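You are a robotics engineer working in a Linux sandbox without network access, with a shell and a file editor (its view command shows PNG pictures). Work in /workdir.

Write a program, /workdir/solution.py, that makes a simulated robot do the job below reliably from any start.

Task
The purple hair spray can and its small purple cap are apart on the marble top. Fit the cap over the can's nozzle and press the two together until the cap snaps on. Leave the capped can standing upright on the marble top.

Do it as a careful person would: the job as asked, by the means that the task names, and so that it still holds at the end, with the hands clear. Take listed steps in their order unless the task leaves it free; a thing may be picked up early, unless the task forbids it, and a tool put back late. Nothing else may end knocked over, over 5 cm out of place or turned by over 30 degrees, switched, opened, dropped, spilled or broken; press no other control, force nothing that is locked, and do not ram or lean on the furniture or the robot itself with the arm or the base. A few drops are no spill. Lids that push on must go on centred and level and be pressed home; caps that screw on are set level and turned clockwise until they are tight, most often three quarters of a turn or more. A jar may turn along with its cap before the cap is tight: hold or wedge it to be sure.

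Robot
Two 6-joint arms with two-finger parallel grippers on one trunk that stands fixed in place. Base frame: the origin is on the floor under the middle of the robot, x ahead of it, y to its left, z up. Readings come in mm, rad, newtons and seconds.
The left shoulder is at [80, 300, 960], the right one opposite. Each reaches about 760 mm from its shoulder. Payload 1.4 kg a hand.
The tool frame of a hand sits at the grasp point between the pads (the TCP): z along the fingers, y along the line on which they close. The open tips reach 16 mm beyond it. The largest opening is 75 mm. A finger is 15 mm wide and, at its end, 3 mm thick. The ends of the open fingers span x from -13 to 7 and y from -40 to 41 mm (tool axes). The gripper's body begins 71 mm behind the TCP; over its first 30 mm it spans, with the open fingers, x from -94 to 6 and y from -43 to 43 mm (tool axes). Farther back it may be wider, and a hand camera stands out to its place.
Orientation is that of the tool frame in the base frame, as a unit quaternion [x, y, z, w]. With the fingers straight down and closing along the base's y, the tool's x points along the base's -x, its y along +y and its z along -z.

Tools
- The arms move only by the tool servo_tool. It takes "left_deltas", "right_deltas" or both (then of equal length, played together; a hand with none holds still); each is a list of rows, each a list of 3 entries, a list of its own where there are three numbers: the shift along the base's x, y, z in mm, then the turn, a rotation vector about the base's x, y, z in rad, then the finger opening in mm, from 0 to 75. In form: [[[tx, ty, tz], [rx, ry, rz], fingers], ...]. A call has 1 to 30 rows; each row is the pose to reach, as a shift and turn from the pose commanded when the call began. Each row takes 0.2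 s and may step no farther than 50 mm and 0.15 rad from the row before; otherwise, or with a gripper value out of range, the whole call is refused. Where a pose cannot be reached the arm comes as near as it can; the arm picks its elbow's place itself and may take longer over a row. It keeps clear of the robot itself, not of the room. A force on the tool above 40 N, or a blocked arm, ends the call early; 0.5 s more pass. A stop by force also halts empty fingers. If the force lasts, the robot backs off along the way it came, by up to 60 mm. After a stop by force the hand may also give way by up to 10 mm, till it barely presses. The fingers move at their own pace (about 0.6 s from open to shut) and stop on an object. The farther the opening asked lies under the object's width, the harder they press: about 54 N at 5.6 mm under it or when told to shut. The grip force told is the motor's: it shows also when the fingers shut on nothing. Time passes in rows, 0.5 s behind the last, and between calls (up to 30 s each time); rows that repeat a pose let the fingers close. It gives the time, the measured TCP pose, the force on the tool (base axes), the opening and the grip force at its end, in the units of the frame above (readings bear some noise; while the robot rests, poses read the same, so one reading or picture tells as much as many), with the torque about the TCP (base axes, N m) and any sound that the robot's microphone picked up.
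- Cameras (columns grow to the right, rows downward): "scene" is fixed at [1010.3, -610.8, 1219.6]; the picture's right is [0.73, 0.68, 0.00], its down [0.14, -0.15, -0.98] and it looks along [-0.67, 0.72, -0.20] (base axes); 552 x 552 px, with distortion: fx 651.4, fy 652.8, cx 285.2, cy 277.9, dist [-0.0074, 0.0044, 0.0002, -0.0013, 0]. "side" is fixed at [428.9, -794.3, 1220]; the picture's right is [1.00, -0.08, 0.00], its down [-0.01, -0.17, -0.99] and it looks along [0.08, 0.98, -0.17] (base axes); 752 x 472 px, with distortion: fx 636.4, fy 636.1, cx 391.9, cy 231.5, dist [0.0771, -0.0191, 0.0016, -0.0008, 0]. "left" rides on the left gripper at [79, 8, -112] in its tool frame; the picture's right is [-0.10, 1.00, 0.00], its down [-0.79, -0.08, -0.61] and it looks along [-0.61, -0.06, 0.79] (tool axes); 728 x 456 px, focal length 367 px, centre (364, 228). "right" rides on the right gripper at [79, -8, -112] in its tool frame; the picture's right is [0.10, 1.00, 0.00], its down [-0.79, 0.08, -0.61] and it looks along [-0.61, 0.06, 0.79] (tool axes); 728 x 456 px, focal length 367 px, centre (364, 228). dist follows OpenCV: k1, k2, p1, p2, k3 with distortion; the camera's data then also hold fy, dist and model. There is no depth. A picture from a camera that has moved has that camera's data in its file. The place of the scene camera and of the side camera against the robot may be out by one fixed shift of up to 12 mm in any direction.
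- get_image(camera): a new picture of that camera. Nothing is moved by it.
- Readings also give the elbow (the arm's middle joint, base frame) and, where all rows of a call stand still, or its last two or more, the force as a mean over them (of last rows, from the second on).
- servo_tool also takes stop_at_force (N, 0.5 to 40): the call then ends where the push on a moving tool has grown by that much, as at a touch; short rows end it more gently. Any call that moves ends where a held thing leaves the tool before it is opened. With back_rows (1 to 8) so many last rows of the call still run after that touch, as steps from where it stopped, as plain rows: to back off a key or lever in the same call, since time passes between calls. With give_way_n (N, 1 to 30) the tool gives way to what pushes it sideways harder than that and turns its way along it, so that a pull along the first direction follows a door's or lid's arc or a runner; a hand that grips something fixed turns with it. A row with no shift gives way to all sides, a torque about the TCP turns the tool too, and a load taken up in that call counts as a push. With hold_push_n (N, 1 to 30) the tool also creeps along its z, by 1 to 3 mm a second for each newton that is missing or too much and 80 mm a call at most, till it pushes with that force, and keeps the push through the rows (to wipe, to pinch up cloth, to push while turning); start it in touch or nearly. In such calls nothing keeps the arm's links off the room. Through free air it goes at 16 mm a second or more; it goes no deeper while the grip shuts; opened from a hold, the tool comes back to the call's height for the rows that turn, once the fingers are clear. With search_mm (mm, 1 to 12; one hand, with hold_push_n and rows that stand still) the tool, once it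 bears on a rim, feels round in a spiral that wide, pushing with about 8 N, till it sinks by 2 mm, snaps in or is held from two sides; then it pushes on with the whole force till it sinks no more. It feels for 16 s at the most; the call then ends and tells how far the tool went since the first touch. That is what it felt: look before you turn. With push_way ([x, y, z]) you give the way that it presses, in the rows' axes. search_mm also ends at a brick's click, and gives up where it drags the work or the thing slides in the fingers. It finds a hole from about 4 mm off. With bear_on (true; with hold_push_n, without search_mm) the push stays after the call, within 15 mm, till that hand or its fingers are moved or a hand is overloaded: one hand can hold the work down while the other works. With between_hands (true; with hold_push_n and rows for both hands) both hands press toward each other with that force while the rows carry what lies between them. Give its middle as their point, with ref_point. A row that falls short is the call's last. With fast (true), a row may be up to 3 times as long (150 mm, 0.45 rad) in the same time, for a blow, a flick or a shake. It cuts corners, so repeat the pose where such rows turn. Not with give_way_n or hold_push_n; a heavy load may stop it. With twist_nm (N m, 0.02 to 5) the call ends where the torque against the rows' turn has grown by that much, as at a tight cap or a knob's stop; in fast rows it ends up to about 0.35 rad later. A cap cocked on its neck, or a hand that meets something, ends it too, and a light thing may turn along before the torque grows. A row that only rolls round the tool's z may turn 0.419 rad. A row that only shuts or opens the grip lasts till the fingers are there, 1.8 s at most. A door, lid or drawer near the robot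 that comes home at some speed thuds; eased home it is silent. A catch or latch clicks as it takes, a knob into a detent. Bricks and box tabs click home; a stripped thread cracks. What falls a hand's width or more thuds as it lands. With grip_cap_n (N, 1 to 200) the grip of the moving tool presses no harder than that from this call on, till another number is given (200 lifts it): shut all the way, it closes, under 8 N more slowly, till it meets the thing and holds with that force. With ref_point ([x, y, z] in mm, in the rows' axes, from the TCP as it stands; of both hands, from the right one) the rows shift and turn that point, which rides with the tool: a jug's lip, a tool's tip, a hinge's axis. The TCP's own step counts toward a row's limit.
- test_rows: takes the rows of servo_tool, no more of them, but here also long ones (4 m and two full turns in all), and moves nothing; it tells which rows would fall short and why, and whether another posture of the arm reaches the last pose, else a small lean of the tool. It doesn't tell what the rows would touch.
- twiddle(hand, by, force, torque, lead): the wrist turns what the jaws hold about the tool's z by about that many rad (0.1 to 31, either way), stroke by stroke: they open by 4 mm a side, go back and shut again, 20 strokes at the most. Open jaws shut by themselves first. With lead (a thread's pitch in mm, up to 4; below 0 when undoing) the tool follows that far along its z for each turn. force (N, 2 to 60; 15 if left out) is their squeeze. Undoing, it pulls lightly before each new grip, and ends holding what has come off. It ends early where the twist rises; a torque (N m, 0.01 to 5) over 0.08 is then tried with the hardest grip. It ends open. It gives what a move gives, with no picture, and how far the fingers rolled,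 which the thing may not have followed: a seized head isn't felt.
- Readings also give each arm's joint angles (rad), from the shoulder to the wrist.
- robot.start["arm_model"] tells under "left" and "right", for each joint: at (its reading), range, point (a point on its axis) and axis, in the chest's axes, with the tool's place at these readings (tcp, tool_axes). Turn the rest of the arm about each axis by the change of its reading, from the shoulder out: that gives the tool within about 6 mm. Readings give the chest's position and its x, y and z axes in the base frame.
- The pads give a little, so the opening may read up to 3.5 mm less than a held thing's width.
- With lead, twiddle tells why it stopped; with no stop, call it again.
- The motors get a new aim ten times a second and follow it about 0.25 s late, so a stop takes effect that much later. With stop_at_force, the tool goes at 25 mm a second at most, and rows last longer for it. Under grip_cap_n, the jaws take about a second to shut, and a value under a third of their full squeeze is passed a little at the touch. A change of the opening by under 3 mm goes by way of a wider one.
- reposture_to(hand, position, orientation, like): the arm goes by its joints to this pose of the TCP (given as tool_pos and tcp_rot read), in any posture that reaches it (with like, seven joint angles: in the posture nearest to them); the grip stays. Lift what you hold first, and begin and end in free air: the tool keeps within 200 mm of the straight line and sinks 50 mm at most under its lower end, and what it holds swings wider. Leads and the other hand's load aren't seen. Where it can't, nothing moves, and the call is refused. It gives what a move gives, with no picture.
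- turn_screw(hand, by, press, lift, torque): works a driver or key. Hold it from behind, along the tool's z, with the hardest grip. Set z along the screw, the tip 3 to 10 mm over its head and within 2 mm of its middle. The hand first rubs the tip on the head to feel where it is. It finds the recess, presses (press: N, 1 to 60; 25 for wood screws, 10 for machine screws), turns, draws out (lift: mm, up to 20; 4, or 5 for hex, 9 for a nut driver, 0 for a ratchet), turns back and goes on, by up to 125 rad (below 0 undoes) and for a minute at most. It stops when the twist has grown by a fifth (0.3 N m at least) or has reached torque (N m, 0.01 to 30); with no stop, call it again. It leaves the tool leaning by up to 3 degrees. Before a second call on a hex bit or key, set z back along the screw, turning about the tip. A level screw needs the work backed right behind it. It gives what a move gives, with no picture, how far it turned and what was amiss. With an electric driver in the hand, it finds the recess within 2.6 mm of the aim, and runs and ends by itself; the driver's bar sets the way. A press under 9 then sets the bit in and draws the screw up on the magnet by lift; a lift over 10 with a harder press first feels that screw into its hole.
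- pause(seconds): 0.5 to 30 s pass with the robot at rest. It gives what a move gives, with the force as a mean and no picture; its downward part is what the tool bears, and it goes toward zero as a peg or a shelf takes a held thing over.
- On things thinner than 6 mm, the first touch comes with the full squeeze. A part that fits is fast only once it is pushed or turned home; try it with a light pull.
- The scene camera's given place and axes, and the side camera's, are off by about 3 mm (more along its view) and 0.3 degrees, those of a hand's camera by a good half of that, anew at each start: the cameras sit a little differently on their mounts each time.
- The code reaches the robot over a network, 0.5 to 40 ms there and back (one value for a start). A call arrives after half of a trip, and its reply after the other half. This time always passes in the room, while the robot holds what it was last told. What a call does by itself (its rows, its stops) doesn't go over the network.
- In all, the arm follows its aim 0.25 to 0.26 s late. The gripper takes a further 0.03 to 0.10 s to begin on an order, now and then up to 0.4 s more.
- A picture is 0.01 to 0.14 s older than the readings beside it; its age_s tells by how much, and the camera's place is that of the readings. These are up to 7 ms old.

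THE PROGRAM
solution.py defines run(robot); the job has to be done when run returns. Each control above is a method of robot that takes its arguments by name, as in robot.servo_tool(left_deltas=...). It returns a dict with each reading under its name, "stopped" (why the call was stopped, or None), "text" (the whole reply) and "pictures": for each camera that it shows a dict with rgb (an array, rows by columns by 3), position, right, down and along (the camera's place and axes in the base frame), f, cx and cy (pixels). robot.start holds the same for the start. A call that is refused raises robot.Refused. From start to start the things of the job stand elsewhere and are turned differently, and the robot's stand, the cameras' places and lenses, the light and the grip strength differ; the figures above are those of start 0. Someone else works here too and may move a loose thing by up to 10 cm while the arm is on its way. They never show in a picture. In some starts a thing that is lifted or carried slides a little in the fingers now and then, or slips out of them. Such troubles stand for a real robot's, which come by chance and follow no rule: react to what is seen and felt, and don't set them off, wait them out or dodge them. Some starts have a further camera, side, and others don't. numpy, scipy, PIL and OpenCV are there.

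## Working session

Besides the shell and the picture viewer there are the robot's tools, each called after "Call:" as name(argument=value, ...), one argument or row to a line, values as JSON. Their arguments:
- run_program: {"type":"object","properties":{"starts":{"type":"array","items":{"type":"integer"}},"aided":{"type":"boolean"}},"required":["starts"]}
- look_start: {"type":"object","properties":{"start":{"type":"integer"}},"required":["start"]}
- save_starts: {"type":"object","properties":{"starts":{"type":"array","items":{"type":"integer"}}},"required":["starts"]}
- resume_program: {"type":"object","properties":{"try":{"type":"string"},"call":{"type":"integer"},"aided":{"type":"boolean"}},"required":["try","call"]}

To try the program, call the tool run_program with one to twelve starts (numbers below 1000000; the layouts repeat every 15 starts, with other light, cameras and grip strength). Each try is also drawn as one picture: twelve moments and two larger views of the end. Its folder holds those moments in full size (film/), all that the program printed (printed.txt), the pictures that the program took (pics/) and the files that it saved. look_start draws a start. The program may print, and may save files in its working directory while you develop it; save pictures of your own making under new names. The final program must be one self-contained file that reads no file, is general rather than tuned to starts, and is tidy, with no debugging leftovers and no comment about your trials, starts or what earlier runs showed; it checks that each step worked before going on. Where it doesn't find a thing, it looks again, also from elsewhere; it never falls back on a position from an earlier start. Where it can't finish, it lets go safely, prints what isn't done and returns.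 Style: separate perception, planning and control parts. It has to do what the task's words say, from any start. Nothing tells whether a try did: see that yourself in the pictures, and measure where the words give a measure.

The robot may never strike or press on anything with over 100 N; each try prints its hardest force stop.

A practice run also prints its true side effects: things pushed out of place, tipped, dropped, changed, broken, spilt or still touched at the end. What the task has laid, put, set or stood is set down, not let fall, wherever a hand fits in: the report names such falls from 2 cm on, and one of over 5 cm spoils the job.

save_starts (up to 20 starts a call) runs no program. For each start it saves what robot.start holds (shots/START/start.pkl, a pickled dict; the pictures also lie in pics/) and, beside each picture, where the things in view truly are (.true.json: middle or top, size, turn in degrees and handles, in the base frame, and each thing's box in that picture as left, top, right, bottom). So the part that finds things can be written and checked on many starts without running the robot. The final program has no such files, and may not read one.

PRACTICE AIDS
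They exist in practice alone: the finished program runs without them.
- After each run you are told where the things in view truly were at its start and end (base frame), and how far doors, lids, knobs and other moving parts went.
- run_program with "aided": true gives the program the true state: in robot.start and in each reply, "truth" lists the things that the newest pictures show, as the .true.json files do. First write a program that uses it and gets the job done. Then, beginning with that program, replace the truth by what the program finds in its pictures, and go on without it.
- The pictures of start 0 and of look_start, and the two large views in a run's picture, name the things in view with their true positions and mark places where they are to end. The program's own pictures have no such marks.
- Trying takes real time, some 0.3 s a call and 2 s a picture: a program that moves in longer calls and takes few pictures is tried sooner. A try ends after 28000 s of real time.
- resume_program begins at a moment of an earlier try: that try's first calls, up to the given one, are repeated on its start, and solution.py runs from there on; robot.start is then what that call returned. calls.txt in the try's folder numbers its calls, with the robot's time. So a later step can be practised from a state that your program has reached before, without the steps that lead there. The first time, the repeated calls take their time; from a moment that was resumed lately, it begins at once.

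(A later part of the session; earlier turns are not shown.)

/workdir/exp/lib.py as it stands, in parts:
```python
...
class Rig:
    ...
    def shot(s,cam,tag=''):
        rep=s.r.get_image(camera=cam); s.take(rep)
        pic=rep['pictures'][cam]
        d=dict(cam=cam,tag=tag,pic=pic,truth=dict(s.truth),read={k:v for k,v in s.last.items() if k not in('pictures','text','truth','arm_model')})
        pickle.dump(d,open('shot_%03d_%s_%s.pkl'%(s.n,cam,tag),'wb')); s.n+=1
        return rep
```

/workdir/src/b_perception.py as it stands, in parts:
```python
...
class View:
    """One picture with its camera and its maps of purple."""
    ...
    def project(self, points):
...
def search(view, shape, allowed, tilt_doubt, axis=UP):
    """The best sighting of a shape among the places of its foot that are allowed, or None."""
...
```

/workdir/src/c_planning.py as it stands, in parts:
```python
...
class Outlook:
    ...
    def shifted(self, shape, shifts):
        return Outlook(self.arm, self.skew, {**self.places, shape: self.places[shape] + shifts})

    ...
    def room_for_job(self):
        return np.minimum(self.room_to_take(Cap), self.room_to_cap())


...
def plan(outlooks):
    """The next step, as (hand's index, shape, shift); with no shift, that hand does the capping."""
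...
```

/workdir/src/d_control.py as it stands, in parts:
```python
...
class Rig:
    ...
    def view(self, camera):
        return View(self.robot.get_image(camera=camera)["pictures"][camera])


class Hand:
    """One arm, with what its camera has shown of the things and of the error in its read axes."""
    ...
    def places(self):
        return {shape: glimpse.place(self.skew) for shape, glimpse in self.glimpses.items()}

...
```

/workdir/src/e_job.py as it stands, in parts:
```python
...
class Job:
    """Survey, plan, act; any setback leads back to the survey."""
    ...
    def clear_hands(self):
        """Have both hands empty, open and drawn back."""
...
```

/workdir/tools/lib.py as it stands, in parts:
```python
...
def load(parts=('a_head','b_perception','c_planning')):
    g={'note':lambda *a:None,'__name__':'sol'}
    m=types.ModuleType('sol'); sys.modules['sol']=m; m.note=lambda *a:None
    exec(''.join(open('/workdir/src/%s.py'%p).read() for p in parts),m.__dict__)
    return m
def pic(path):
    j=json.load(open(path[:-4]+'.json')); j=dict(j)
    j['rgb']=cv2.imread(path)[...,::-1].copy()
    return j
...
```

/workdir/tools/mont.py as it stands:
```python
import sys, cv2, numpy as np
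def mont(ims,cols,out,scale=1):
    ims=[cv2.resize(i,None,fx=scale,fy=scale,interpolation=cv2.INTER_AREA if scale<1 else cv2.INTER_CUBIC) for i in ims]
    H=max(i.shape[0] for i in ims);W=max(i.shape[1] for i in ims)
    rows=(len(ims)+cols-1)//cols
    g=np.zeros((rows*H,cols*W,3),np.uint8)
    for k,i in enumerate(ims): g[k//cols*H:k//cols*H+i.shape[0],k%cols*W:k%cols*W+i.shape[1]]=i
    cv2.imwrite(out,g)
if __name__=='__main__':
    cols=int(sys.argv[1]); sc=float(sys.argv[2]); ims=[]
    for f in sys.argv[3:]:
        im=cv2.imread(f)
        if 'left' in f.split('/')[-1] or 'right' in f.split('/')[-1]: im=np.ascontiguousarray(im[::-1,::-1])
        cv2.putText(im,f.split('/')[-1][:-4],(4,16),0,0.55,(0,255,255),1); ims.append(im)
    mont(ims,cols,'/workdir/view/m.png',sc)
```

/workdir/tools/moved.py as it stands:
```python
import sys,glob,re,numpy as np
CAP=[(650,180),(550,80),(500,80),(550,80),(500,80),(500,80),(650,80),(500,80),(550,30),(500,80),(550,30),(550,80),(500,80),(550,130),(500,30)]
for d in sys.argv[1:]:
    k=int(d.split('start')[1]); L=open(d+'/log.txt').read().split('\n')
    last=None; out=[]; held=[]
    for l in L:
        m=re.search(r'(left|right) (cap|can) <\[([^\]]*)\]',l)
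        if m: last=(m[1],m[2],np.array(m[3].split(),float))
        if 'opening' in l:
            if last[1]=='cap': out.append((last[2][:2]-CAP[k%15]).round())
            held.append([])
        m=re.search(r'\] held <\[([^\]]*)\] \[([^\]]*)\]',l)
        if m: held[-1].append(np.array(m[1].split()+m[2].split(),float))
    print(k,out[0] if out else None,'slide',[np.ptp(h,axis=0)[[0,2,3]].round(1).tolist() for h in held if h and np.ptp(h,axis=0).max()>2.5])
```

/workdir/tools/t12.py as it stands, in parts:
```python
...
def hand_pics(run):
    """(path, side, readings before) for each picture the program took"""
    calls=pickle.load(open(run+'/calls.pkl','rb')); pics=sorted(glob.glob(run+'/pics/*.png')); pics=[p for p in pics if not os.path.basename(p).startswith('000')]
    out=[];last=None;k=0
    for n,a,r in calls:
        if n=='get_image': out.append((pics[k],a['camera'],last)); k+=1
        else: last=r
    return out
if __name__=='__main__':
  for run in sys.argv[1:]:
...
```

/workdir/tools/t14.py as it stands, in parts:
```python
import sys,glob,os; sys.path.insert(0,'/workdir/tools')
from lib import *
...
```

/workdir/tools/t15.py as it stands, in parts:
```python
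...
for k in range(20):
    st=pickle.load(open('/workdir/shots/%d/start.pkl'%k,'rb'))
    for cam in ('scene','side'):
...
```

```bash
cd /workdir && cat src/e_job.py src/z_debug.py tools/build.sh tools/rep.sh
```

```text
# ---------------------------------------------------------------------------------------------
# The job
# ---------------------------------------------------------------------------------------------

CARRY = 20.0  # height at which things are moved about on the top
OVERPASS = HOVER + 30  # height at which the cap is safe from the can, wherever that is
ROUNDS = 14


class Job:
    """Survey, plan, act; any setback leads back to the survey."""

    def __init__(self, robot):
        self.rig = Rig(robot)
        self.hands = [Hand(self.rig, side) for side in ("left", "right")]
        self.outlooks, self.snapped = [], False

    def other(self, hand):
        return self.hands[hand is self.hands[0]]

    # Looking

    def scan(self, hand, place, glance):
        """Look from a hand's lookout for what it has not yet seen."""
        hand.move_to(*hand.arm.lookout(place, glance), 25)
        view = hand.look()
        if Can not in hand.glimpses and (can := find_standing(view, Can, hand.doubt)):
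            hand.start_track()
            hand.learn(view, Can, can)
        if Cap not in hand.glimpses:
            if Can in hand.glimpses and shows_capped(view, hand.places[Can]):
                hand.remember(Cap, Sighting(hand.places[Can] + SEAT * UP, UP))
            elif cap := find_standing(view, Cap, hand.doubt, hand.places.get(Can)):
                hand.remember(Cap, cap)
        return view

    def ask_fixed_cameras(self, shape, avoid=None):
        for camera in self.rig.fixed_cameras:
            if thing := find_standing(self.rig.view(camera), shape, 0.01, avoid):
                return thing.foot
        raise Setback(f"the {shape.name} is not to be seen standing on the top")

    def survey(self):
        """Find the cap and the can from the lookouts, turning the hands until they have seen both."""
        middles = [np.mean(list(hand.places.values()) or [550 * AHEAD], axis=0) for hand in self.hands]
        views = {}
        for hand in self.hands:
            hand.glimpses = {}
        for count, glance in enumerate(GLANCES):
            if count >= 3 and len({shape for hand in self.hands for shape in hand.glimpses}) == 2:
                break
            for hand, middle in zip(self.hands, middles):
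                if len(hand.glimpses) < 2:
                    views[hand] = self.scan(hand, middle, glance)
        for shape in (Can, Cap):
            for hand in self.hands:
                if shape not in hand.glimpses:
                    hand.remember(shape, Sighting(self.borrow_place(hand, shape), UP))
        self.outlooks = [Outlook(hand.arm, hand.skew, hand.places, views[hand]) for hand in self.hands]
        note('rooms', [np.array([o.room_to_take(Cap), o.room_to_take(Can), o.room_to_cap(), o.capped]) for o in self.outlooks])

    def borrow_place(self, hand, shape):
        """The place of a thing that this hand has not seen, from another camera."""
        own, others, landmark = hand.places, self.other(hand).places, OTHER[shape]
        if shape not in others:
            return self.ask_fixed_cameras(shape, own.get(landmark))
        if landmark in own and landmark in others:
            return others[shape] + own[landmark] - others[landmark]
        return others[shape]

    def sight(self, hand, view, shape):
        """Measure a thing again where it was last seen."""
        slack = 10 + 0.1 * np.linalg.norm(hand.position - hand.track[-1].position) if hand.track else 45
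        thing = search(view, shape, around(hand.places[shape], slack + 30), hand.doubt)
        if thing is None or level_distance(thing.at(shape.anchor), hand.places[shape]) > slack:
            note('expected', hand.places[shape], 'saw', thing)
            raise Lost(f"the {shape.name} is not where it was")
        hand.learn(view, shape, thing)

    def seek_can(self, hand):
        """Find the can anew for a hand that holds the cap, through the other hand's camera."""
        helper = self.other(hand)
        old_place, old_glimpse = helper.places[Can], helper.glimpses.pop(Can)
        for glance in GLANCES[:3]:
            self.scan(helper, old_place, glance)
            if Can in helper.glimpses:
                place = hand.places[Can] + helper.places[Can] - old_glimpse.place(helper.skew)
                break
        else:
            helper.glimpses[Can] = old_glimpse
            place = self.ask_fixed_cameras(Can)
        hand.remember(Can, Sighting(np.r_[place[:2], hand.places[Can][2]], UP))
        note('can now at', hand.places[Can])

    def check_hold(self, hand):
        """Measure anew how the load lies in the fingers. Gives the view."""
        load, view = hand.load, hand.look()
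        expected = hand.to_base(load.held)
        thing = refine(view, load.shape, expected, 0.1)
        if thing.quality < 0.55:
            thing = search(view, load.shape, around(expected.foot, 35), 0.2, expected.axis)
        if thing is None or not hand.grips:
            raise Setback(f"the {load.shape.name} is not as it was in the fingers")
        load.held = hand.to_tool(thing)
        note('held', load.held, hand.opening)
        return view

    # Handling

    def take(self, hand, shape, room):
        """Close in on a thing look by look, as long as there is room, then grip it and lift it."""
        hand.move_to(*hand.arm.lookout(hand.places[shape]), 25)
        hand.start_track()
        for back, tolerance in ((168, 15), (98, 15), (43, 4), (-2, 1.5)):
            hand.move_to(*hand.arm.grasping(shape, hand.places[shape], back), tolerance)
            view = hand.look()
            self.sight(hand, view, shape)
            if not hand.outlook.capped and (other := find_standing(view, OTHER[shape], hand.doubt, hand.places[shape])):
                hand.remember(OTHER[shape], other)
            if room(hand.outlook) < -8:
                raise Setback(f"the {hand.side} hand has too little room")
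        place = hand.places[shape]
        hand.move_to(*hand.arm.grasping(shape, place, -2), 1.5)
        hand.load = Load(shape, hand.to_tool(Sighting(place, UP)), place)
        hand.set_grip(SHUT)
        note('opening', hand.opening)
        if not hand.grips:
            raise Setback(f"the fingers did not close on the {shape.name}")
        hand.carry_to(place + CARRY * UP, 6, pace=15)
        return self.check_hold(hand)

    def let_go(self, hand):
        hand.load = None
        hand.set_grip(OPEN)

    def set_down(self, hand):
        hand.carry_to(hand.load.home - UP, 3, pace=6, tries=3)
        self.let_go(hand)

    def pass_over(self, hand, place):
        """Bring the cap high over a place, or as near to that as the arm reaches."""
        short = max(0.0, 15 - hand.outlook.spare_reach(Cap, np.r_[place[:2], hand.places[Can][2]], OVERPASS))
        hand.carry_to(np.r_[place[:2], hand.places[Can][2] + OVERPASS] - short * hand.arm.ahead(place), 10)

    def put_back(self, hand):
        """Stand the load down where it is safe."""
        load = hand.load
        with suppress(Setback):
            self.check_hold(hand)
        foot = hand.to_base(load.held).foot
        if load.shape is Cap and foot[2] > load.home[2] + 3 * CARRY:
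            load.home = hand.places[Cap] + plan_return(hand.outlook, self.outlooks)
            self.pass_over(hand, foot)
            self.pass_over(hand, load.home)
        if np.linalg.norm(foot - load.home) > 10:
            hand.carry_to(load.home + CARRY * UP, 6, pace=15)
            self.set_down(hand)
        self.let_go(hand)

    def clear_hands(self):
        """Have both hands empty, open and drawn back."""
        for hand in self.hands:
            if hand.load and hand.grips:
                self.put_back(hand)
            hand.withdraw()
            if hand.grip != OPEN:
                self.let_go(hand)

    def relocate(self, hand, shape, shift):
        """Carry a thing, just clear of the top, to a place where it can be worked on."""
        self.take(hand, shape, lambda outlook: outlook.room_to_take(shape))
        hand.carry_to(hand.load.home + shift + CARRY * UP, 6, pace=15)
        hand.load.home = hand.load.home + shift
        self.check_hold(hand)
        self.set_down(hand)

    # Capping

    def check_cap(self, hand):
        """As check_hold, and that the cap still lies well enough to be pressed on."""
        view, held = self.check_hold(hand), hand.load.held
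        grip_height = -held.foot @ held.axis
        lean = angle_between(held.axis, tool_axes(AHEAD, GRASPS[Cap].pitch).T @ UP)
        if not 12 < grip_height < 39 or np.linalg.norm(square_to(held.foot, held.axis)) > 13 or lean > MOST_LEAN:
            raise Setback("the cap has slid too far in the fingers")
        return view

    def close_in_on_can(self, hand):
        """Bring the cap up to the can look by look, and hold it over the nozzle."""
        if hand.outlook.room_to_cap() < -8:
            raise Setback(f"the can is beyond the {hand.side} hand's reach")
        hand.start_track()
        for back, height, tolerance in ((95, HOVER + 20, 8), (45, HOVER + 3, 3), (20, HOVER, 2)):
            can = hand.places[Can]
            hand.carry_to(can + height * UP - back * hand.arm.ahead(can), tolerance)
            self.sight(hand, self.check_cap(hand), Can)
        hand.carry_to(hand.places[Can] + (HOVER - 3) * UP, 2, pace=8)

    def lower_onto_can(self, hand):
        """Go down in stages, each only once the cap is seen to be centred."""
        for height, tolerance in ((148, 3.0), (138, 2.0), (130, 1.5)):
            for _ in range(3):
                hand.carry_to(hand.places[Can] + height * UP, 1.0, pace=8)
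                view = self.check_cap(hand)
                can = refine(view, Can, Sighting(hand.places[Can], UP), 0.01)
                if can.cover < 0.25:
                    raise Lost("the can is not under the cap")
                hand.remember(Can, can)
                offset = level_distance(hand.to_base(hand.load.held).foot, hand.places[Can])
                note(height, can, 'rel', view.facing(can.foot, UP) @ (hand.to_base(hand.load.held).foot - hand.places[Can]))
                if offset < tolerance:
                    break
            if offset > 2.5 * tolerance:
                raise Setback("the cap does not come over the middle of the can")

    def bring_to_can(self, hand):
        """Carry the cap from the top to the can, following the can if that has been moved."""
        hand.remember(Can, Sighting(np.r_[hand.places[Can][:2], hand.load.home[2]], UP))
        self.pass_over(hand, hand.load.home)
        for _ in range(3):
            with suppress(Lost):
                self.close_in_on_can(hand)
                self.lower_onto_can(hand)
                return
            self.pass_over(hand, hand.to_base(hand.load.held).foot)
            self.seek_can(hand)
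        raise Setback("the can could not be followed")

    def press_on(self, hand):
        seat = hand.load.home = hand.places[Can] + (SEAT + 2) * UP
        snaps = self.rig.snaps
        try:
            hand.carry_to(seat, 1.5, pace=4, tries=2)
            hand.press_down(*hand.arm.holding(Cap, hand.load.held, seat))
        finally:
            self.snapped = self.rig.snaps > snaps
        self.let_go(hand)
        for each in self.hands:
            each.glimpses.pop(Cap)

    def fit_cap(self, hand):
        """Take the cap, lower it over the nozzle and press it on.

        If it already sits on the can, lifting it is the light pull that shows whether it is fast.
        """
        on_can = hand.outlook.capped
        view = self.take(hand, Cap, Outlook.room_for_job)
        cap = hand.to_base(hand.load.held)
        if not on_can:
            self.bring_to_can(hand)
        elif refine(view, Can, Sighting(cap.at(-SEAT), cap.axis), 0.01, (5, 4, 3)).cover > 0.3:
            self.snapped = True
            self.set_down(hand)
            return
        else:
            hand.remember(Can, Sighting(hand.load.home - SEAT * UP, UP))
            self.lower_onto_can(hand)
        self.press_on(hand)

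    def step(self):
        """Take the next step, if one is needed. Tells whether the job is done."""
        self.clear_hands()
        self.survey()
        self.snapped &= any(outlook.capped for outlook in self.outlooks)
        if self.snapped:
            return True
        index, shape, shift = plan(self.outlooks)
        note('PLAN', self.hands[index].side, shape.name, shift)
        if shift is None:
            self.fit_cap(self.hands[index])
        else:
            self.relocate(self.hands[index], shape, shift)
        return False


def run(robot):
    job = Job(robot)
    with suppress(Setback):
        for hand in job.hands:
            hand.shift(90 * UP - 70 * AHEAD)
    for _ in range(ROUNDS):
        try:
            if job.step():
                print("Done: the cap has snapped on and the can stands upright.")
                return
        except Setback as setback:
            note('SETBACK', setback)
            print(f"Setback: {setback}.")
    for _ in range(3):
        with suppress(Setback):
            job.clear_hands()
    print("Not done: the cap is not seen to be fast on the upright can.")


# ---- practice only ----
import pickle as _pickle, traceback as _tb
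np.set_printoptions(precision=1, suppress=True, linewidth=250)
_log, _calls = [], []
def _fmt(a):
    if isinstance(a, Sighting): return '<%s %s q%.2f c%.2f>' % (a.foot, np.degrees(a.axis[:2]) if abs(a.axis[2]) > .9 else np.degrees(a.axis), a.quality, a.cover)
    if isinstance(a, float): return '%.2f' % a
    return str(a)
def note(*a): _log.append('[%d] ' % len(_calls) + ' '.join(_fmt(x) for x in a))
class _Spy:
    def __init__(s, r): s._r = r; s.start = r.start; s.Refused = r.Refused
    def __getattr__(s, n):
        f = getattr(s._r, n)
        def call(**k):
            rep = f(**k)
            _calls.append((n, k, {a: b for a, b in rep.items() if a != 'pictures'}))
            extra = [l for l in rep.get('text', '').split('\n') if l and not l.startswith(('time', 'left_', 'right_', 'chest', 'taken', 'right joints', 'left joints'))]
            if rep.get('stopped') or extra: note('  !', n, rep.get('stopped'), extra)
            return rep
        return call
_run = run
def run(robot):
    try: _run(_Spy(robot))
    except Exception: note(_tb.format_exc()); print(_tb.format_exc()[-600:])
    finally:
        open('log.txt', 'w').write('\n'.join(_log) + '\n'); _pickle.dump(_calls, open('calls.pkl', 'wb'))
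#!/bin/bash
cd /workdir
if [ "$1" = final ]; then
  cat src/a_head.py src/b_perception.py src/c_planning.py src/d_control.py src/e_job.py | grep -v '^ *note(' > solution.py
else
  cat src/a_head.py src/b_perception.py src/c_planning.py src/d_control.py src/e_job.py src/z_debug.py > solution.py
fi
python3 -c "import ast;ast.parse(open('solution.py').read())" && wc -l solution.py
#!/bin/bash
for d in /workdir/runs/$1_start*; do echo "== $(basename $d): $(grep -E 'PLAN|SETBACK|expected|can now|Traceback|stopped' $d/log.txt | cut -c1-130 | tr -s ' ' | tr '\n' ';') snapN=$(grep -A1 'heard: snap' $d/log.txt | grep -o 'press [0-9]*' | awk '{print $2*2}' | tr '\n' ' ')"; done
```

```bash
cd /workdir && tools/rep.sh 011; python3 tools/moved.py runs/011*; ls runs | tail -15; ls shots | head -30; ls runs/011_start135*; cat tools/lib.py
```

```text
== 011_start124: [12] PLAN right cap None; snapN=14 
== 011_start125: [8] PLAN right cap None; snapN=12 
== 011_start126: [8] PLAN right can [-120. 60. 0.];[42] PLAN left cap None; snapN=14 
== 011_start127: [8] PLAN right cap None; snapN=12 
== 011_start128: [10] PLAN left cap None; snapN=12 
== 011_start129: [14] PLAN right cap None; snapN=12 
== 011_start130: [8] PLAN right cap None; snapN=12 
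== 011_start131: [8] PLAN right cap None; snapN=12 
== 011_start132: [10] PLAN right cap None; snapN=12 
== 011_start133: [8] PLAN right can [-90. 0. 0.];[34] PLAN left cap None; snapN=10 
== 011_start134: [8] PLAN left cap None; snapN=12 
== 011_start135: [8] PLAN right can [-80. 80. 0.];[36] PLAN left cap None; snapN=12 
124 [-8.  3.] slide []
125 [-3.  5.] slide []
126 [-4. -5.] slide [[3.7, 3.8, 0.5]]
127 [ 7. -9.] slide []
128 [-4.  0.] slide []
129 [-7.  1.] slide []
130 [ 0. -2.] slide []
131 [ 1. -3.] slide []
132 [-6.  6.] slide []
133 [-3. -3.] slide []
134 [-4. -6.] slide [[0.8, 3.5, 2.6]]
135 [-8. -3.] slide [[7.7, 8.1, 2.2]]
010_start121
010_start122
010_start123
011_start124
011_start125
011_start126
011_start127
011_start128
011_start129
011_start130
011_start131
011_start132
011_start133
011_start134
011_start135
0
1
10
11
12
13
14
15
16
17
18
19
2
3
4
5
6
7
8
9
calls.pkl
calls.txt
film
film.png
log.txt
pics
printed.txt
solution.py
import json, cv2, numpy as np, sys, types
def load(parts=('a_head','b_perception','c_planning')):
    g={'note':lambda *a:None,'__name__':'sol'}
    m=types.ModuleType('sol'); sys.modules['sol']=m; m.note=lambda *a:None
    exec(''.join(open('/workdir/src/%s.py'%p).read() for p in parts),m.__dict__)
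    return m
def pic(path):
    j=json.load(open(path[:-4]+'.json')); j=dict(j)
    j['rgb']=cv2.imread(path)[...,::-1].copy()
    return j
np.set_printoptions(precision=1,suppress=True,linewidth=220)
```

```bash
cd /workdir && cat runs/011_start135/log.txt | cut -c1-220; ls runs/011_start135/pics; ls shots/0 shots/0/pics; cat shots/0/pics/000_scene.true.json
```

```text
[6]    find can <[ 603.  -172.2  925.3] [-4.1  6.4] q0.93 c0.93>
[6] left can <[ 591.6 -153.9  867.2] [-0.2  0.1] q0.93 c0.93> skew [ 6.3  3.9 -0. ] tcp [ 281.2  166.9 1062.6]
[6]    on can None [ 591.2 -153.7  989. ]
[6]    find cap <[639.6 179.6 871.2] [-0.4 -0.7] q1.00 c1.00>
[8]    find can <[ 593.3 -150.6  847.7] [1.6 0.9] q0.97 c0.97>
[8] right can <[ 598.7 -147.5  856.2] [0.1 0. ] q0.97 c0.97> skew [ 0.8 -1.5 -0. ] tcp [ 279.8 -166.9 1061.4]
[8]    on can None [ 598.9 -147.4  978. ]
[8]    find cap <[653.5 196.1 852.7] [-1.2 -0.2] q1.00 c1.00>
[8] rooms [array([ 93.7,  14.2, -75.8,   0. ]), array([-115.9,  125.6,   27.7,    0. ])]
[8] PLAN right can [-80.  80.   0.]
[11] right can <[ 598.5 -152.2  853.6] [-0.1  0. ] q1.00 c1.00> skew [ 1.3 -1.2 -0. ] tcp [ 437.1 -191.4  977.7]
[11]    find cap <[646.3 181.7 854.8] [-0.4 -1.1] q1.00 c1.00>
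[13] right can <[ 599.1 -157.6  853.6] [-0.3 -0.1] q1.00 c1.00> skew [ 1.1 -1.  -1.8] tcp [ 499.4 -178.8  952.3]
[13]    find cap <[655.5 171.4 853.8] [0.4 0.1] q1.00 c1.00>
[15] right can <[ 595.8 -158.2  853.2] [0.3 0.1] q1.00 c0.54> skew [ 1.2 -1.  -1.7] tcp [ 558.3 -169.4  952.1]
[15]    find cap <[656.  173.4 854.4] [ 0.3 -0.3] q1.00 c0.60>
[18] right can <[ 596.8 -157.9  853.7] [-0.   0.1] q1.00 c0.50> skew [ 1.2 -1.1 -1.6] tcp [ 599.6 -157.2  943.4]
[18]    find cap <[778.7 389.  835. ] [-1.3 -0.5] q0.82 c0.30>
[20] opening 47.20
[24] held <[79.4 -2.5 40.8] [-50.1   0.7 -27.9] q0.74 c0.37> 47.20
[26] held <[71.7 -0.3 48.9] [-47.9  -0.3 -31.5] q0.70 c0.35> 47.20
[32]    find can <[505.6 -78.7 870.2] [ 0.5 -0.6] q0.73 c0.73>
[32]    find cap <[640.2 183.9 873.3] [-0.6 -0.8] q1.00 c1.00>
[34]    find can <[509. -82. 855.] [ 0.1 -0.3] q0.88 c0.88>
[34] right can <[509.5 -83.1 855.1] [ 0. -0.] q0.88 c0.88> skew [ 0.6 -1.2 -1.8] tcp [ 288.  -177.4 1065.8]
[34]    on can None [509.5 -83.2 976.9]
[34]    find cap <[664.6 185.8 847.7] [-0.9 -0.4] q1.00 c1.00>
[36]    find can <[499.6 -82.1 872.3] [-0.9  0.2] q0.87 c0.87>
[36] left can <[497.1 -82.  869.1] [-0.1  0.1] q0.87 c0.87> skew [ 6.8  3.8 -0.4] tcp [ 263.6  137.2 1063.2]
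[36] rooms [array([ 99. , 134.2,  44.4,   0. ]), array([-115. ,  139.2,   91.4,    0. ])]
[36] PLAN left cap None
[39] left cap <[640.6 180.5 876.4] [ 0.2 -0.1] q1.00 c1.00> skew [4.2 5.8 0.4] tcp [471.3 218.2 976.9]
[39]    find can None
[41] left cap <[640.2 177.4 878.4] [ 0.3 -0.1] q1.00 c1.00> skew [ 4.2  5.4 -0.5] tcp [545.1 200.6 953.1]
[41]    find can None
[43] left cap <[641.  177.1 879.3] [-0.6  0.2] q0.87 c0.87> skew [ 4.3  5.6 -0.6] tcp [600.7 185.5 930.2]
[43]    find can None
[45] left cap <[641.9 177.4 880.2] [ 0.9 -0.4] q0.89 c0.89> skew [ 4.   5.1 -0.3] tcp [643.1 176.6 905.5]
[45]    find can None
[48] opening 46.40
[51] held <[19.3 -0.8 14.8] [-42.6  -0.1 -38.4] q0.78 c0.78> 46.40
[54] held <[19.8 -0.5 15.1] [-42.6   0.  -38.3] q0.78 c0.78> 46.40
[54] left can <[496.4 -84.4 884.8] [-0.1  0.2] q0.85 c0.42> skew [ 6.5  2.2 -0.4] tcp [ 429.1  -23.8 1082.7]
[57] held <[19.3 -0.7 15. ] [-42.5   0.1 -38.4] q0.78 c0.78> 46.40
[57] left can <[496.2 -86.  885.3] [0.  0.2] q0.87 c0.43> skew [ 6.6  2.1 -1.1] tcp [ 464.4  -55.8 1077.4]
[59] held <[19.7 -0.7 15.3] [-42.7   0.1 -38.2] q0.77 c0.77> 46.40
[59] left can <[496.1 -86.3 884.8] [0.2 0. ] q0.87 c0.43> skew [ 6.6  2.1 -1.4] tcp [ 484.4  -72.8 1073.7]
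[64] held <[19.9 -0.5 15. ] [-42.5   0.1 -38.4] q0.71 c0.71> 46.40
[64] 148 <[497.1 -86.9 886.4] [0.1 0.1] q0.85 c0.42> rel [  1.1  -0.  146.4]
[69]    move_to missed [-0.4 -0.7 -3.1] [ 0.3  0.3 -0.1]
[70] held <[19.8 -0.8 15.2] [-42.6   0.  -38.3] q0.76 c0.76> 46.40
[70] 138 <[497.8 -86.4 884.8] [0.1 0.1] q0.87 c0.43> rel [  0.    0.5 142.7]
[75]    move_to missed [-0.1  0.5  3.3] [-0.4 -0.2 -0. ]
[76] held <[19.7 -0.7 15.2] [-42.7   0.2 -38.2] q0.78 c0.78> 46.40
[76] 130 <[498.3 -86.  885.6] [-0.  0.] q0.93 c0.47> rel [ -0.3   0.5 126. ]
[78] press 1 [-1.2  0.9 -1.6] [ 0.1  0.2 -0.1] [5.8, -4.3, 2.5]
[79] press 2 [-2.5  1.2 -3.1] [ 0.4  0.6 -0.2] [-2.2, 1.9, -0.7]
[80] press 3 [-1.4  1.1 -3.7] [ 0.2  0.3 -0.1] [4.5, -4.3, 4.8]
[81] press 4 [-1.6  1.1 -5.2] [ 0.2  0.5 -0.2] [-0.5, -0.1, 4.4]
[82] press 5 [-2.3  0.9 -6.2] [ 0.2  0.4 -0.2] [2.8, -2.1, 8.2]
[83]   ! servo_tool None ['heard: snap']
[83] press 6 [-2.8  1.2 -8.5] [ 0.5  0.8 -0.2] [1.4, -2.5, 10.6]
[84] press 7 [-3.8  3.2 -3.9] [ 0.5  0.8 -0.1] [-5.2, 3.3, -3.6]
[88]    find can <[492.2 -88.1 876.1] [-0.6  0.2] q0.90 c0.90>
[88] left can <[490.6 -87.7 873.6] [-0.1  0.1] q0.90 c0.90> skew [ 6.5  2.8 -2. ] tcp [ 255.5  129.3 1064.2]
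[88]    on can <[488.6 -85.5 995.9] [ 1.2 -1.4] q1.00 c1.00> [490.4 -87.5 995.4]
[90]    find can <[506.8 -81.2 853.1] [0.3 0.1] q0.89 c0.89>
[90] right can <[507.6 -81.  854. ] [0.1 0. ] q0.89 c0.89> skew [ 0.6 -1.4 -1.8] tcp [ 293.2 -186.4 1066.8]
[90]    on can <[507.  -81.3 977.1] [-1.4 -0.1] q1.00 c1.00> [507.7 -80.9 975.8]
[90] rooms [array([ 57.7, 131.5,  39. ,   1. ]), array([110.6, 138.6,  91.7,   1. ])]
000_left.json
000_left.png
000_right.json
000_right.png
000_scene.json
000_scene.png
000_side.json
000_side.png
007_left.json
007_left.png
009_right.json
009_right.png
013_right.json
013_right.png
015_right.json
015_right.png
018_right.json
018_right.png
021_right.json
021_right.png
028_right.json
028_right.png
030_right.json
030_right.png
038_left.json
038_left.png
040_right.json
040_right.png
042_left.json
042_left.png
046_left.json
046_left.png
048_left.json
048_left.png
051_left.json
051_left.png
053_left.json
053_left.png
060_left.json
060_left.png
064_left.json
064_left.png
067_left.json
067_left.png
069_left.json
069_left.png
075_left.json
075_left.png
082_left.json
082_left.png
088_left.json
088_left.png
103_left.json
103_left.png
105_right.json
105_right.png
shots/0:
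pics
start.pkl

shots/0/pics:
000_left.json
000_left.png
000_left.true.json
000_right.json
000_right.png
000_right.true.json
000_scene.json
000_scene.png
000_scene.true.json
000_side.json
000_side.png
000_side.true.json
{"time_s": 0.0, "things": [{"name": "hair spray can", "centre": [594.0, -154.0, 937.0], "size": [48.0, 48.0, 154.0], "yaw": -88.0, "tilt": 0, "foot_top_z": [860.0, 1014.0], "box": [271, 347, 318, 503]}, {"name": "lid", "centre": [650.0, 180.0, 881.0], "size": [48.0, 48.0, 43.0], "yaw": -90.0, "tilt": 0, "foot_top_z": [860.0, 903.0], "box": [474, 375, 512, 418]}, {"name": "top right drawer", "centre": [726.0, -465.0, 693.0], "handles": [[476.0, -465.0, 715.0]], "moves": "slides", "axis": [-1.0, 0.0, 0.0], "now": 0.0, "shut_open": [0.0, 420.0]}, {"name": "plastic cup", "centre": [840.0, -300.0, 910.0], "size": [74.0, 72.0, 100.0], "yaw": -90.0, "tilt": 0, "foot_top_z": [860.0, 960.0], "box": [375, 544, 484, 566]}, {"name": "sponge", "centre": [820.0, -170.0, 876.0], "corners": [[859.0, -208.0, 863.0], [840.0, -120.0, 863.0], [781.0, -132.0, 863.0], [800.0, -220.0, 889.0]], "top_z": 892.0, "box": [457, 526, 548, 566]}]}
```

View /workdir/runs/011_start135/film.png

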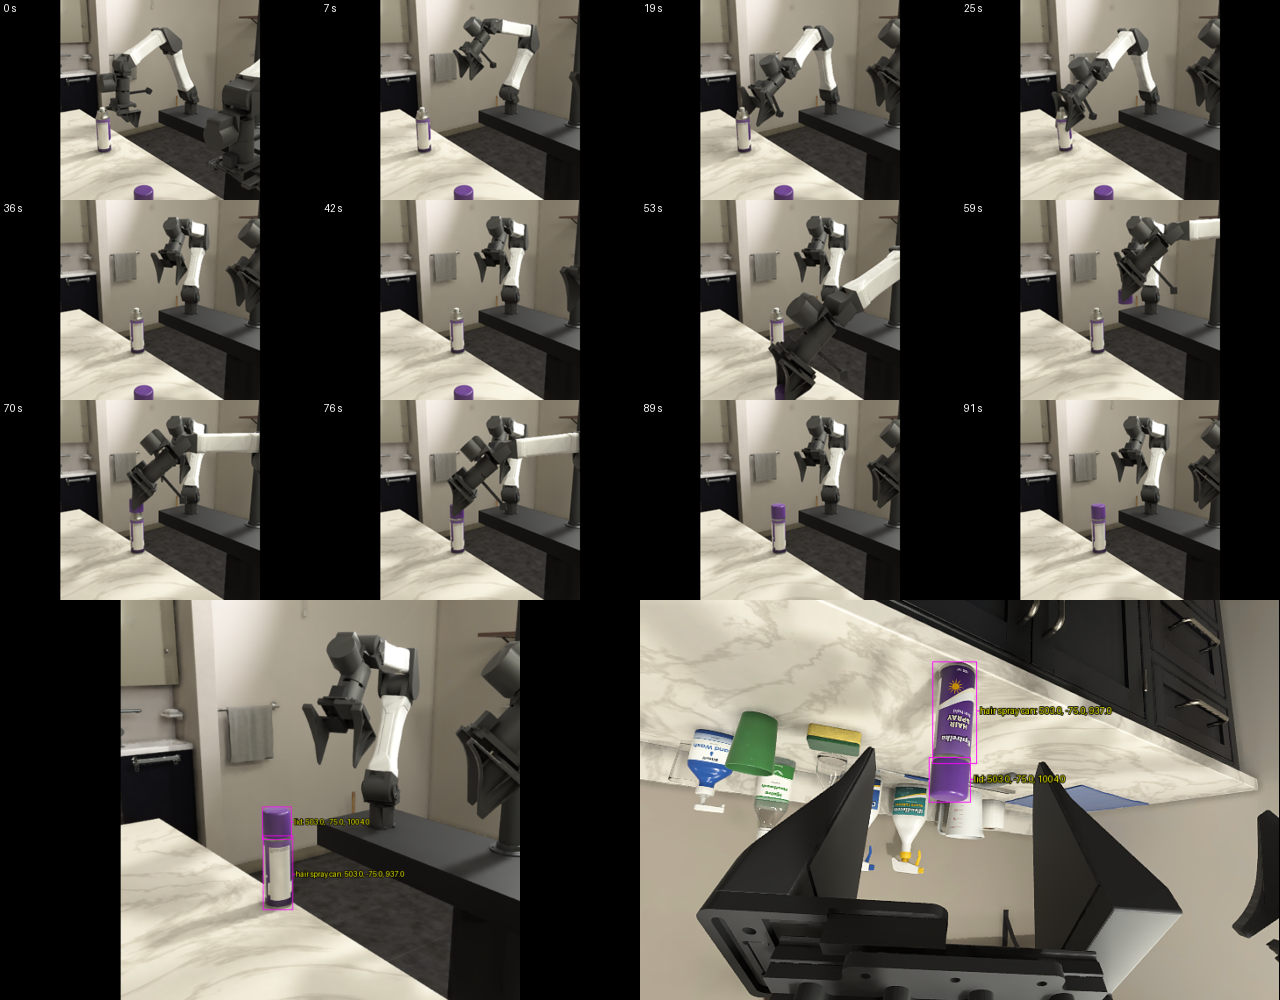

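```bash
cd /workdir && cat > tools/replay.py <<'EOF'
"""Replays the first survey of stored tries through the present code; shows the plan."""
import sys, glob, pickle, os, re
sys.path.insert(0,'/workdir/tools')
from lib import *
m=load(('a_head','b_perception','c_planning','d_control','e_job'))
class End(Exception): pass
class Fake:
    class Refused(Exception): pass
    def __init__(s,d):
        n=int(re.search(r'start(\d+)',d).group(1))
        s.start=pickle.load(open('/workdir/shots/%d/start.pkl'%(n%15),'rb'))
        s.calls=pickle.load(open(d+'/calls.pkl','rb'))
        s.pics=[p for p in sorted(glob.glob(d+'/pics/*.png')) if not os.path.basename(p).startswith('000')]
        s.i=0; s.k=0
    def servo_tool(s,**k):
        n,a,rep=s.calls[s.i]
        if n!='servo_tool': return s.last
        s.i+=1; s.last=rep; return rep
    def get_image(s,camera):
        while s.calls[s.i][0]!='get_image': s.last=s.calls[s.i][2]; s.i+=1
        n,a,rep=s.calls[s.i]; s.i+=1
        assert a['camera']==camera
        p=pic(s.pics[s.k]); s.k+=1
        return dict(rep,pictures={camera:p})
def survey(d):
    r=Fake(d); job=m.Job(r)
    for h in job.hands: h.shift(90*m.UP-70*m.AHEAD)
    job.clear_hands(); job.survey()
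    return job
if __name__=='__main__':
    for d in sys.argv[1:]:
        try:
            job=survey(d)
            i,shape,shift=m.plan(job.outlooks)
            o=job.outlooks[i]
            print(os.path.basename(d), job.hands[i].side, shape.name, shift, '' if shift is None else (o.places[shape]+shift, 'rooms after', [round(float(x.shifted(shape,shift).room_for_job()),1) for x in job.outlooks]))
        except Exception as e: print(d,repr(e))
EOF
python3 tools/replay.py runs/009* runs/010* runs/011* 2>&1 | grep -v None
```

```text
runs/009_start100 Setback('the left arm fell short of its pose')
runs/009_start101 Setback('the left arm fell short of its pose')
runs/009_start102 Setback('the left arm fell short of its pose')
runs/009_start103 Setback('the left arm fell short of its pose')
runs/009_start104 Setback('the left arm fell short of its pose')
runs/009_start105 Setback('the left arm fell short of its pose')
runs/009_start106 Setback('the left arm fell short of its pose')
runs/009_start107 Setback('the left arm fell short of its pose')
runs/009_start108 Setback('the left arm fell short of its pose')
runs/009_start109 Setback('the left arm fell short of its pose')
runs/009_start110 Setback('the left arm fell short of its pose')
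runs/009_start111 Setback('the left arm fell short of its pose')
runs/010_start113 Setback('the left arm fell short of its pose')
runs/010_start114 Setback('the left arm fell short of its pose')
runs/010_start116 Setback('the left arm fell short of its pose')
runs/010_start117 Setback('the left arm fell short of its pose')
010_start118 right can [-80.   0.   0.] (array([533.2,  -4.6, 856.8]), 'rooms after', [41.4, -13.5])
010_start120 left cap [-110. -110.    0.] (array([532. ,  67.9, 868.6]), 'rooms after', [-71.0, 33.6])
runs/010_start122 Setback('the right arm fell short of its pose')
runs/010_start123 Setback('the left arm fell short of its pose')
011_start126 right can [-120.   60.    0.] (array([515.8,  10.7, 860.3]), 'rooms after', [25.3, -100.5])
011_start133 right can [-90.   0.   0.] (array([525.1,  -3.7, 862.3]), 'rooms after', [38.4, -20.8])
011_start135 right can [-80.  80.   0.] (array([518.9, -67.4, 856.2]), 'rooms after', [36.8, -115.6])
```

```bash
cd /workdir && python3 - <<'EOF'
s=open('tools/replay.py').read()
s=s.replace("def survey(d):","""def _mv(self,*a,**k):
    r=self.rig.robot
    while r.calls[r.i][0]!='get_image': r.last=r.calls[r.i][2]; r.i+=1
    self.rig.readings=r.calls[r.i][2]
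m.Hand.move_to=_mv
def survey(d):""").replace("    for h in job.hands: h.shift(90*m.UP-70*m.AHEAD)\n    job.clear_hands(); job.survey()","    job.survey()")
open('tools/replay.py','w').write(s)
EOF
python3 tools/replay.py runs/008* runs/009* runs/010* runs/011* 2>&1 | grep -v None
python3 - <<'EOF'
import json,glob
for n in range(15):
    T={}
    for f in glob.glob('/workdir/shots/%d/pics/*.true.json'%n):
        for t in json.load(open(f))['things']: T[t['name']]=t
    print(n, T.get('hair spray can',{}).get('centre'), T.get('lid',{}).get('centre'), [(k,t['handles'][0][0]) for k,t in T.items() if 'handles' in t][:2], [(k,t['centre'][:2]) for k,t in T.items() if 'handles' not in t and t['centre'][0]<780 and k not in('lid','hair spray can')])
EOF
```

```text
runs/008_start0 KeyError('left_tcp_rot')
runs/008_start1 KeyError('left_tcp_rot')
runs/008_start6 KeyError('left_tcp_rot')
runs/008_start8 KeyError('left_tcp_rot')
runs/009_start100 KeyError('left_tcp_rot')
runs/009_start101 KeyError('left_tcp_rot')
runs/009_start102 KeyError('left_tcp_rot')
runs/009_start103 KeyError('left_tcp_rot')
runs/009_start104 KeyError('left_tcp_rot')
runs/009_start105 KeyError('left_tcp_rot')
runs/009_start106 KeyError('left_tcp_rot')
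runs/009_start107 KeyError('left_tcp_rot')
runs/009_start108 KeyError('left_tcp_rot')
runs/009_start109 KeyError('left_tcp_rot')
runs/009_start110 KeyError('left_tcp_rot')
runs/009_start111 KeyError('left_tcp_rot')
runs/010_start112 KeyError('left_tcp_rot')
runs/010_start113 KeyError('left_tcp_rot')
runs/010_start114 KeyError('left_tcp_rot')
runs/010_start115 KeyError('left_tcp_rot')
runs/010_start116 KeyError('left_tcp_rot')
runs/010_start117 KeyError('left_tcp_rot')
runs/010_start118 KeyError('left_tcp_rot')
runs/010_start119 KeyError('left_tcp_rot')
runs/010_start120 KeyError('left_tcp_rot')
runs/010_start121 KeyError('left_tcp_rot')
runs/010_start122 KeyError('left_tcp_rot')
runs/010_start123 KeyError('left_tcp_rot')
runs/011_start124 KeyError('left_tcp_rot')
runs/011_start125 KeyError('left_tcp_rot')
runs/011_start126 KeyError('left_tcp_rot')
runs/011_start127 KeyError('left_tcp_rot')
runs/011_start128 KeyError('left_tcp_rot')
runs/011_start129 KeyError('left_tcp_rot')
runs/011_start130 KeyError('left_tcp_rot')
runs/011_start131 KeyError('left_tcp_rot')
runs/011_start132 KeyError('left_tcp_rot')
runs/011_start133 KeyError('left_tcp_rot')
runs/011_start134 KeyError('left_tcp_rot')
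runs/011_start135 KeyError('left_tcp_rot')
0 [594.0, -154.0, 937.0] [650.0, 180.0, 881.0] [('top right drawer', 476.0)] []
1 [497.0, -210.0, 937.0] [550.0, 80.0, 881.0] [('top left drawer', 376.0), ('top right drawer', 376.0)] [('sponge', [720.0, -270.0]), ('plastic cup', [740.0, -400.0])]
2 [560.0, -73.0, 937.0] [500.0, 80.0, 881.0] [('top left drawer', 326.0), ('top right drawer', 326.0)] [('sponge', [670.0, -270.0]), ('plastic cup', [690.0, -400.0]), ('microfibre cloth', [761.0, 509.0])]
3 [482.0, -209.0, 937.0] [550.0, 80.0, 881.0] [('top left drawer', 376.0), ('top right drawer', 376.0)] [('sponge', [720.0, -270.0]), ('plastic cup', [740.0, -400.0])]
4 [539.0, -108.0, 937.0] [500.0, 80.0, 881.0] [('squeegee', 687.0), ('right cupboard door', 324.0)] [('sponge', [670.0, -270.0]), ('plastic cup', [690.0, -400.0]), ('microfibre cloth', [761.0, 509.0])]
5 [561.0, -40.0, 937.0] [500.0, 80.0, 881.0] [('squeegee', 687.0), ('right cupboard door', 324.0)] [('microfibre cloth', [761.0, 509.0])]
6 [639.0, -70.0, 937.0] [650.0, 80.0, 881.0] [('top left drawer', 476.0)] []
7 [568.0, -32.0, 937.0] [500.0, 80.0, 881.0] [('squeegee', 687.0), ('right cupboard door', 324.0)] [('sponge', [670.0, -270.0]), ('plastic cup', [690.0, -400.0]), ('microfibre cloth', [761.0, 509.0])]
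8 [459.0, -98.0, 937.0] [550.0, 30.0, 881.0] [('top left drawer', 376.0), ('right cupboard door', 374.0)] [('sponge', [720.0, -320.0])]
9 [473.0, -131.0, 937.0] [500.0, 80.0, 881.0] [('squeegee', 687.0), ('right cupboard door', 324.0)] [('microfibre cloth', [761.0, 509.0])]
10 [533.0, -154.0, 937.0] [550.0, 30.0, 881.0] [('top left drawer', 376.0), ('right cupboard door', 374.0)] [('sponge', [720.0, -320.0]), ('plastic cup', [740.0, -450.0])]
11 [583.0, -231.0, 937.0] [550.0, 80.0, 881.0] [('top left drawer', 376.0), ('top right drawer', 376.0)] [('sponge', [720.0, -270.0]), ('plastic cup', [740.0, -400.0])]
12 [489.0, -159.0, 937.0] [500.0, 80.0, 881.0] [('top left drawer', 326.0), ('top right drawer', 326.0)] [('sponge', [670.0, -270.0]), ('microfibre cloth', [761.0, 509.0])]
13 [616.0, -3.0, 937.0] [550.0, 130.0, 881.0] [('top right drawer', 376.0), ('top left drawer', 376.0)] [('sponge', [720.0, -220.0]), ('plastic cup', [740.0, -350.0])]
14 [523.0, -70.0, 937.0] [500.0, 30.0, 881.0] [('top left drawer', 326.0), ('squeegee', 687.0)] [('sponge', [670.0, -320.0]), ('plastic cup', [690.0, -450.0]), ('microfibre cloth', [761.0, 459.0])]
```

```bash
cd /workdir && sed -i 's/    self.rig.readings=r.calls\[r.i\]\[2\]/    self.rig.readings=r.last/' tools/replay.py && python3 tools/replay.py runs/008* runs/009* runs/010* runs/011* 2>&1 | grep -v None
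```

```text
008_start0 left cap [-110. -100.    0.] (array([533.9,  80.2, 870. ]), 'rooms after', [-80.4, 37.2])
008_start6 right can [-120.   60.    0.] (array([512.9,   7.7, 861.9]), 'rooms after', [31.0, -100.5])
009_start103 right can [-70.  10.   0.] (array([546.2,  10.7, 865.7]), 'rooms after', [35.1, -15.7])
009_start104 left cap [-40.  40.   0.] (array([458. ,  57.5, 869.4]), 'rooms after', [2.8, 39.1])
009_start105 left cap [-100.  -90.    0.] (array([547.1,  86.5, 870.4]), 'rooms after', [-85.0, 36.2])
009_start111 right can [-120.   60.    0.] (array([511.3,   7.9, 857.4]), 'rooms after', [31.1, -100.8])
runs/010_start116 AssertionError()
010_start118 right can [-80.   0.   0.] (array([533.2,  -4.6, 856.8]), 'rooms after', [41.4, -13.5])
010_start120 left cap [-110. -110.    0.] (array([532. ,  67.9, 868.6]), 'rooms after', [-71.0, 33.6])
011_start126 right can [-120.   60.    0.] (array([515.8,  10.7, 860.3]), 'rooms after', [25.3, -100.5])
011_start133 right can [-90.   0.   0.] (array([525.1,  -3.7, 862.3]), 'rooms after', [38.4, -20.8])
011_start135 right can [-80.  80.   0.] (array([518.9, -67.4, 856.2]), 'rooms after', [36.8, -115.6])
```

```bash
cd /workdir && cat > tools/t16.py <<'EOF'
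import sys; sys.path.insert(0,'tools')
from replay import *
ims=[]
v=m.View(pic('runs/011_start135/pics/000_scene.png')); im=cv2.imread('runs/011_start135/pics/000_scene.png')
def draw(v,im,pts,c,k=1):
    px=v.project(np.array(pts,float))*k
    cv2.polylines(im,[np.rint(px).astype(np.int32)],False,c,1)
for x,c in ((460,(255,0,0)),(480,(0,255,0)),(500,(0,0,255))): draw(v,im,[(x,y,860) for y in range(-300,300,20)],c)
cv2.imwrite('view/a.png',im)
job=survey('runs/011_start126')
for n,(o,f) in enumerate(zip(job.outlooks,sorted(glob.glob('runs/011_start126/pics/*.png'))[-0:][[i for i,p in enumerate(sorted(glob.glob('runs/011_start126/pics/*.png'))) if not os.path.basename(p).startswith('000')][0]:])):
    im=cv2.imread(f); im[o.view.marble]=im[o.view.marble]*[.7,1,.7]
    d=o.places[m.Can]-[639,-70,860]; print(f,d)
    for x,z,c in ((480,860,(255,0,0)),(480,830,(0,0,255)),(520,860,(255,255,0))): draw(o.view,im,[np.array((x,y,z))+d for y in range(-300,300,20)],c)
    cv2.imwrite('view/b%d.png'%n,im)
EOF
python3 tools/t16.py; python3 tools/mont.py 2 1 view/a.png view/b0.png view/b1.png
```

```text
runs/011_start126/pics/007_left.png [ -9.8 -31.   15.5]
runs/011_start126/pics/009_right.png [-3.2 20.7  0.3]
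```

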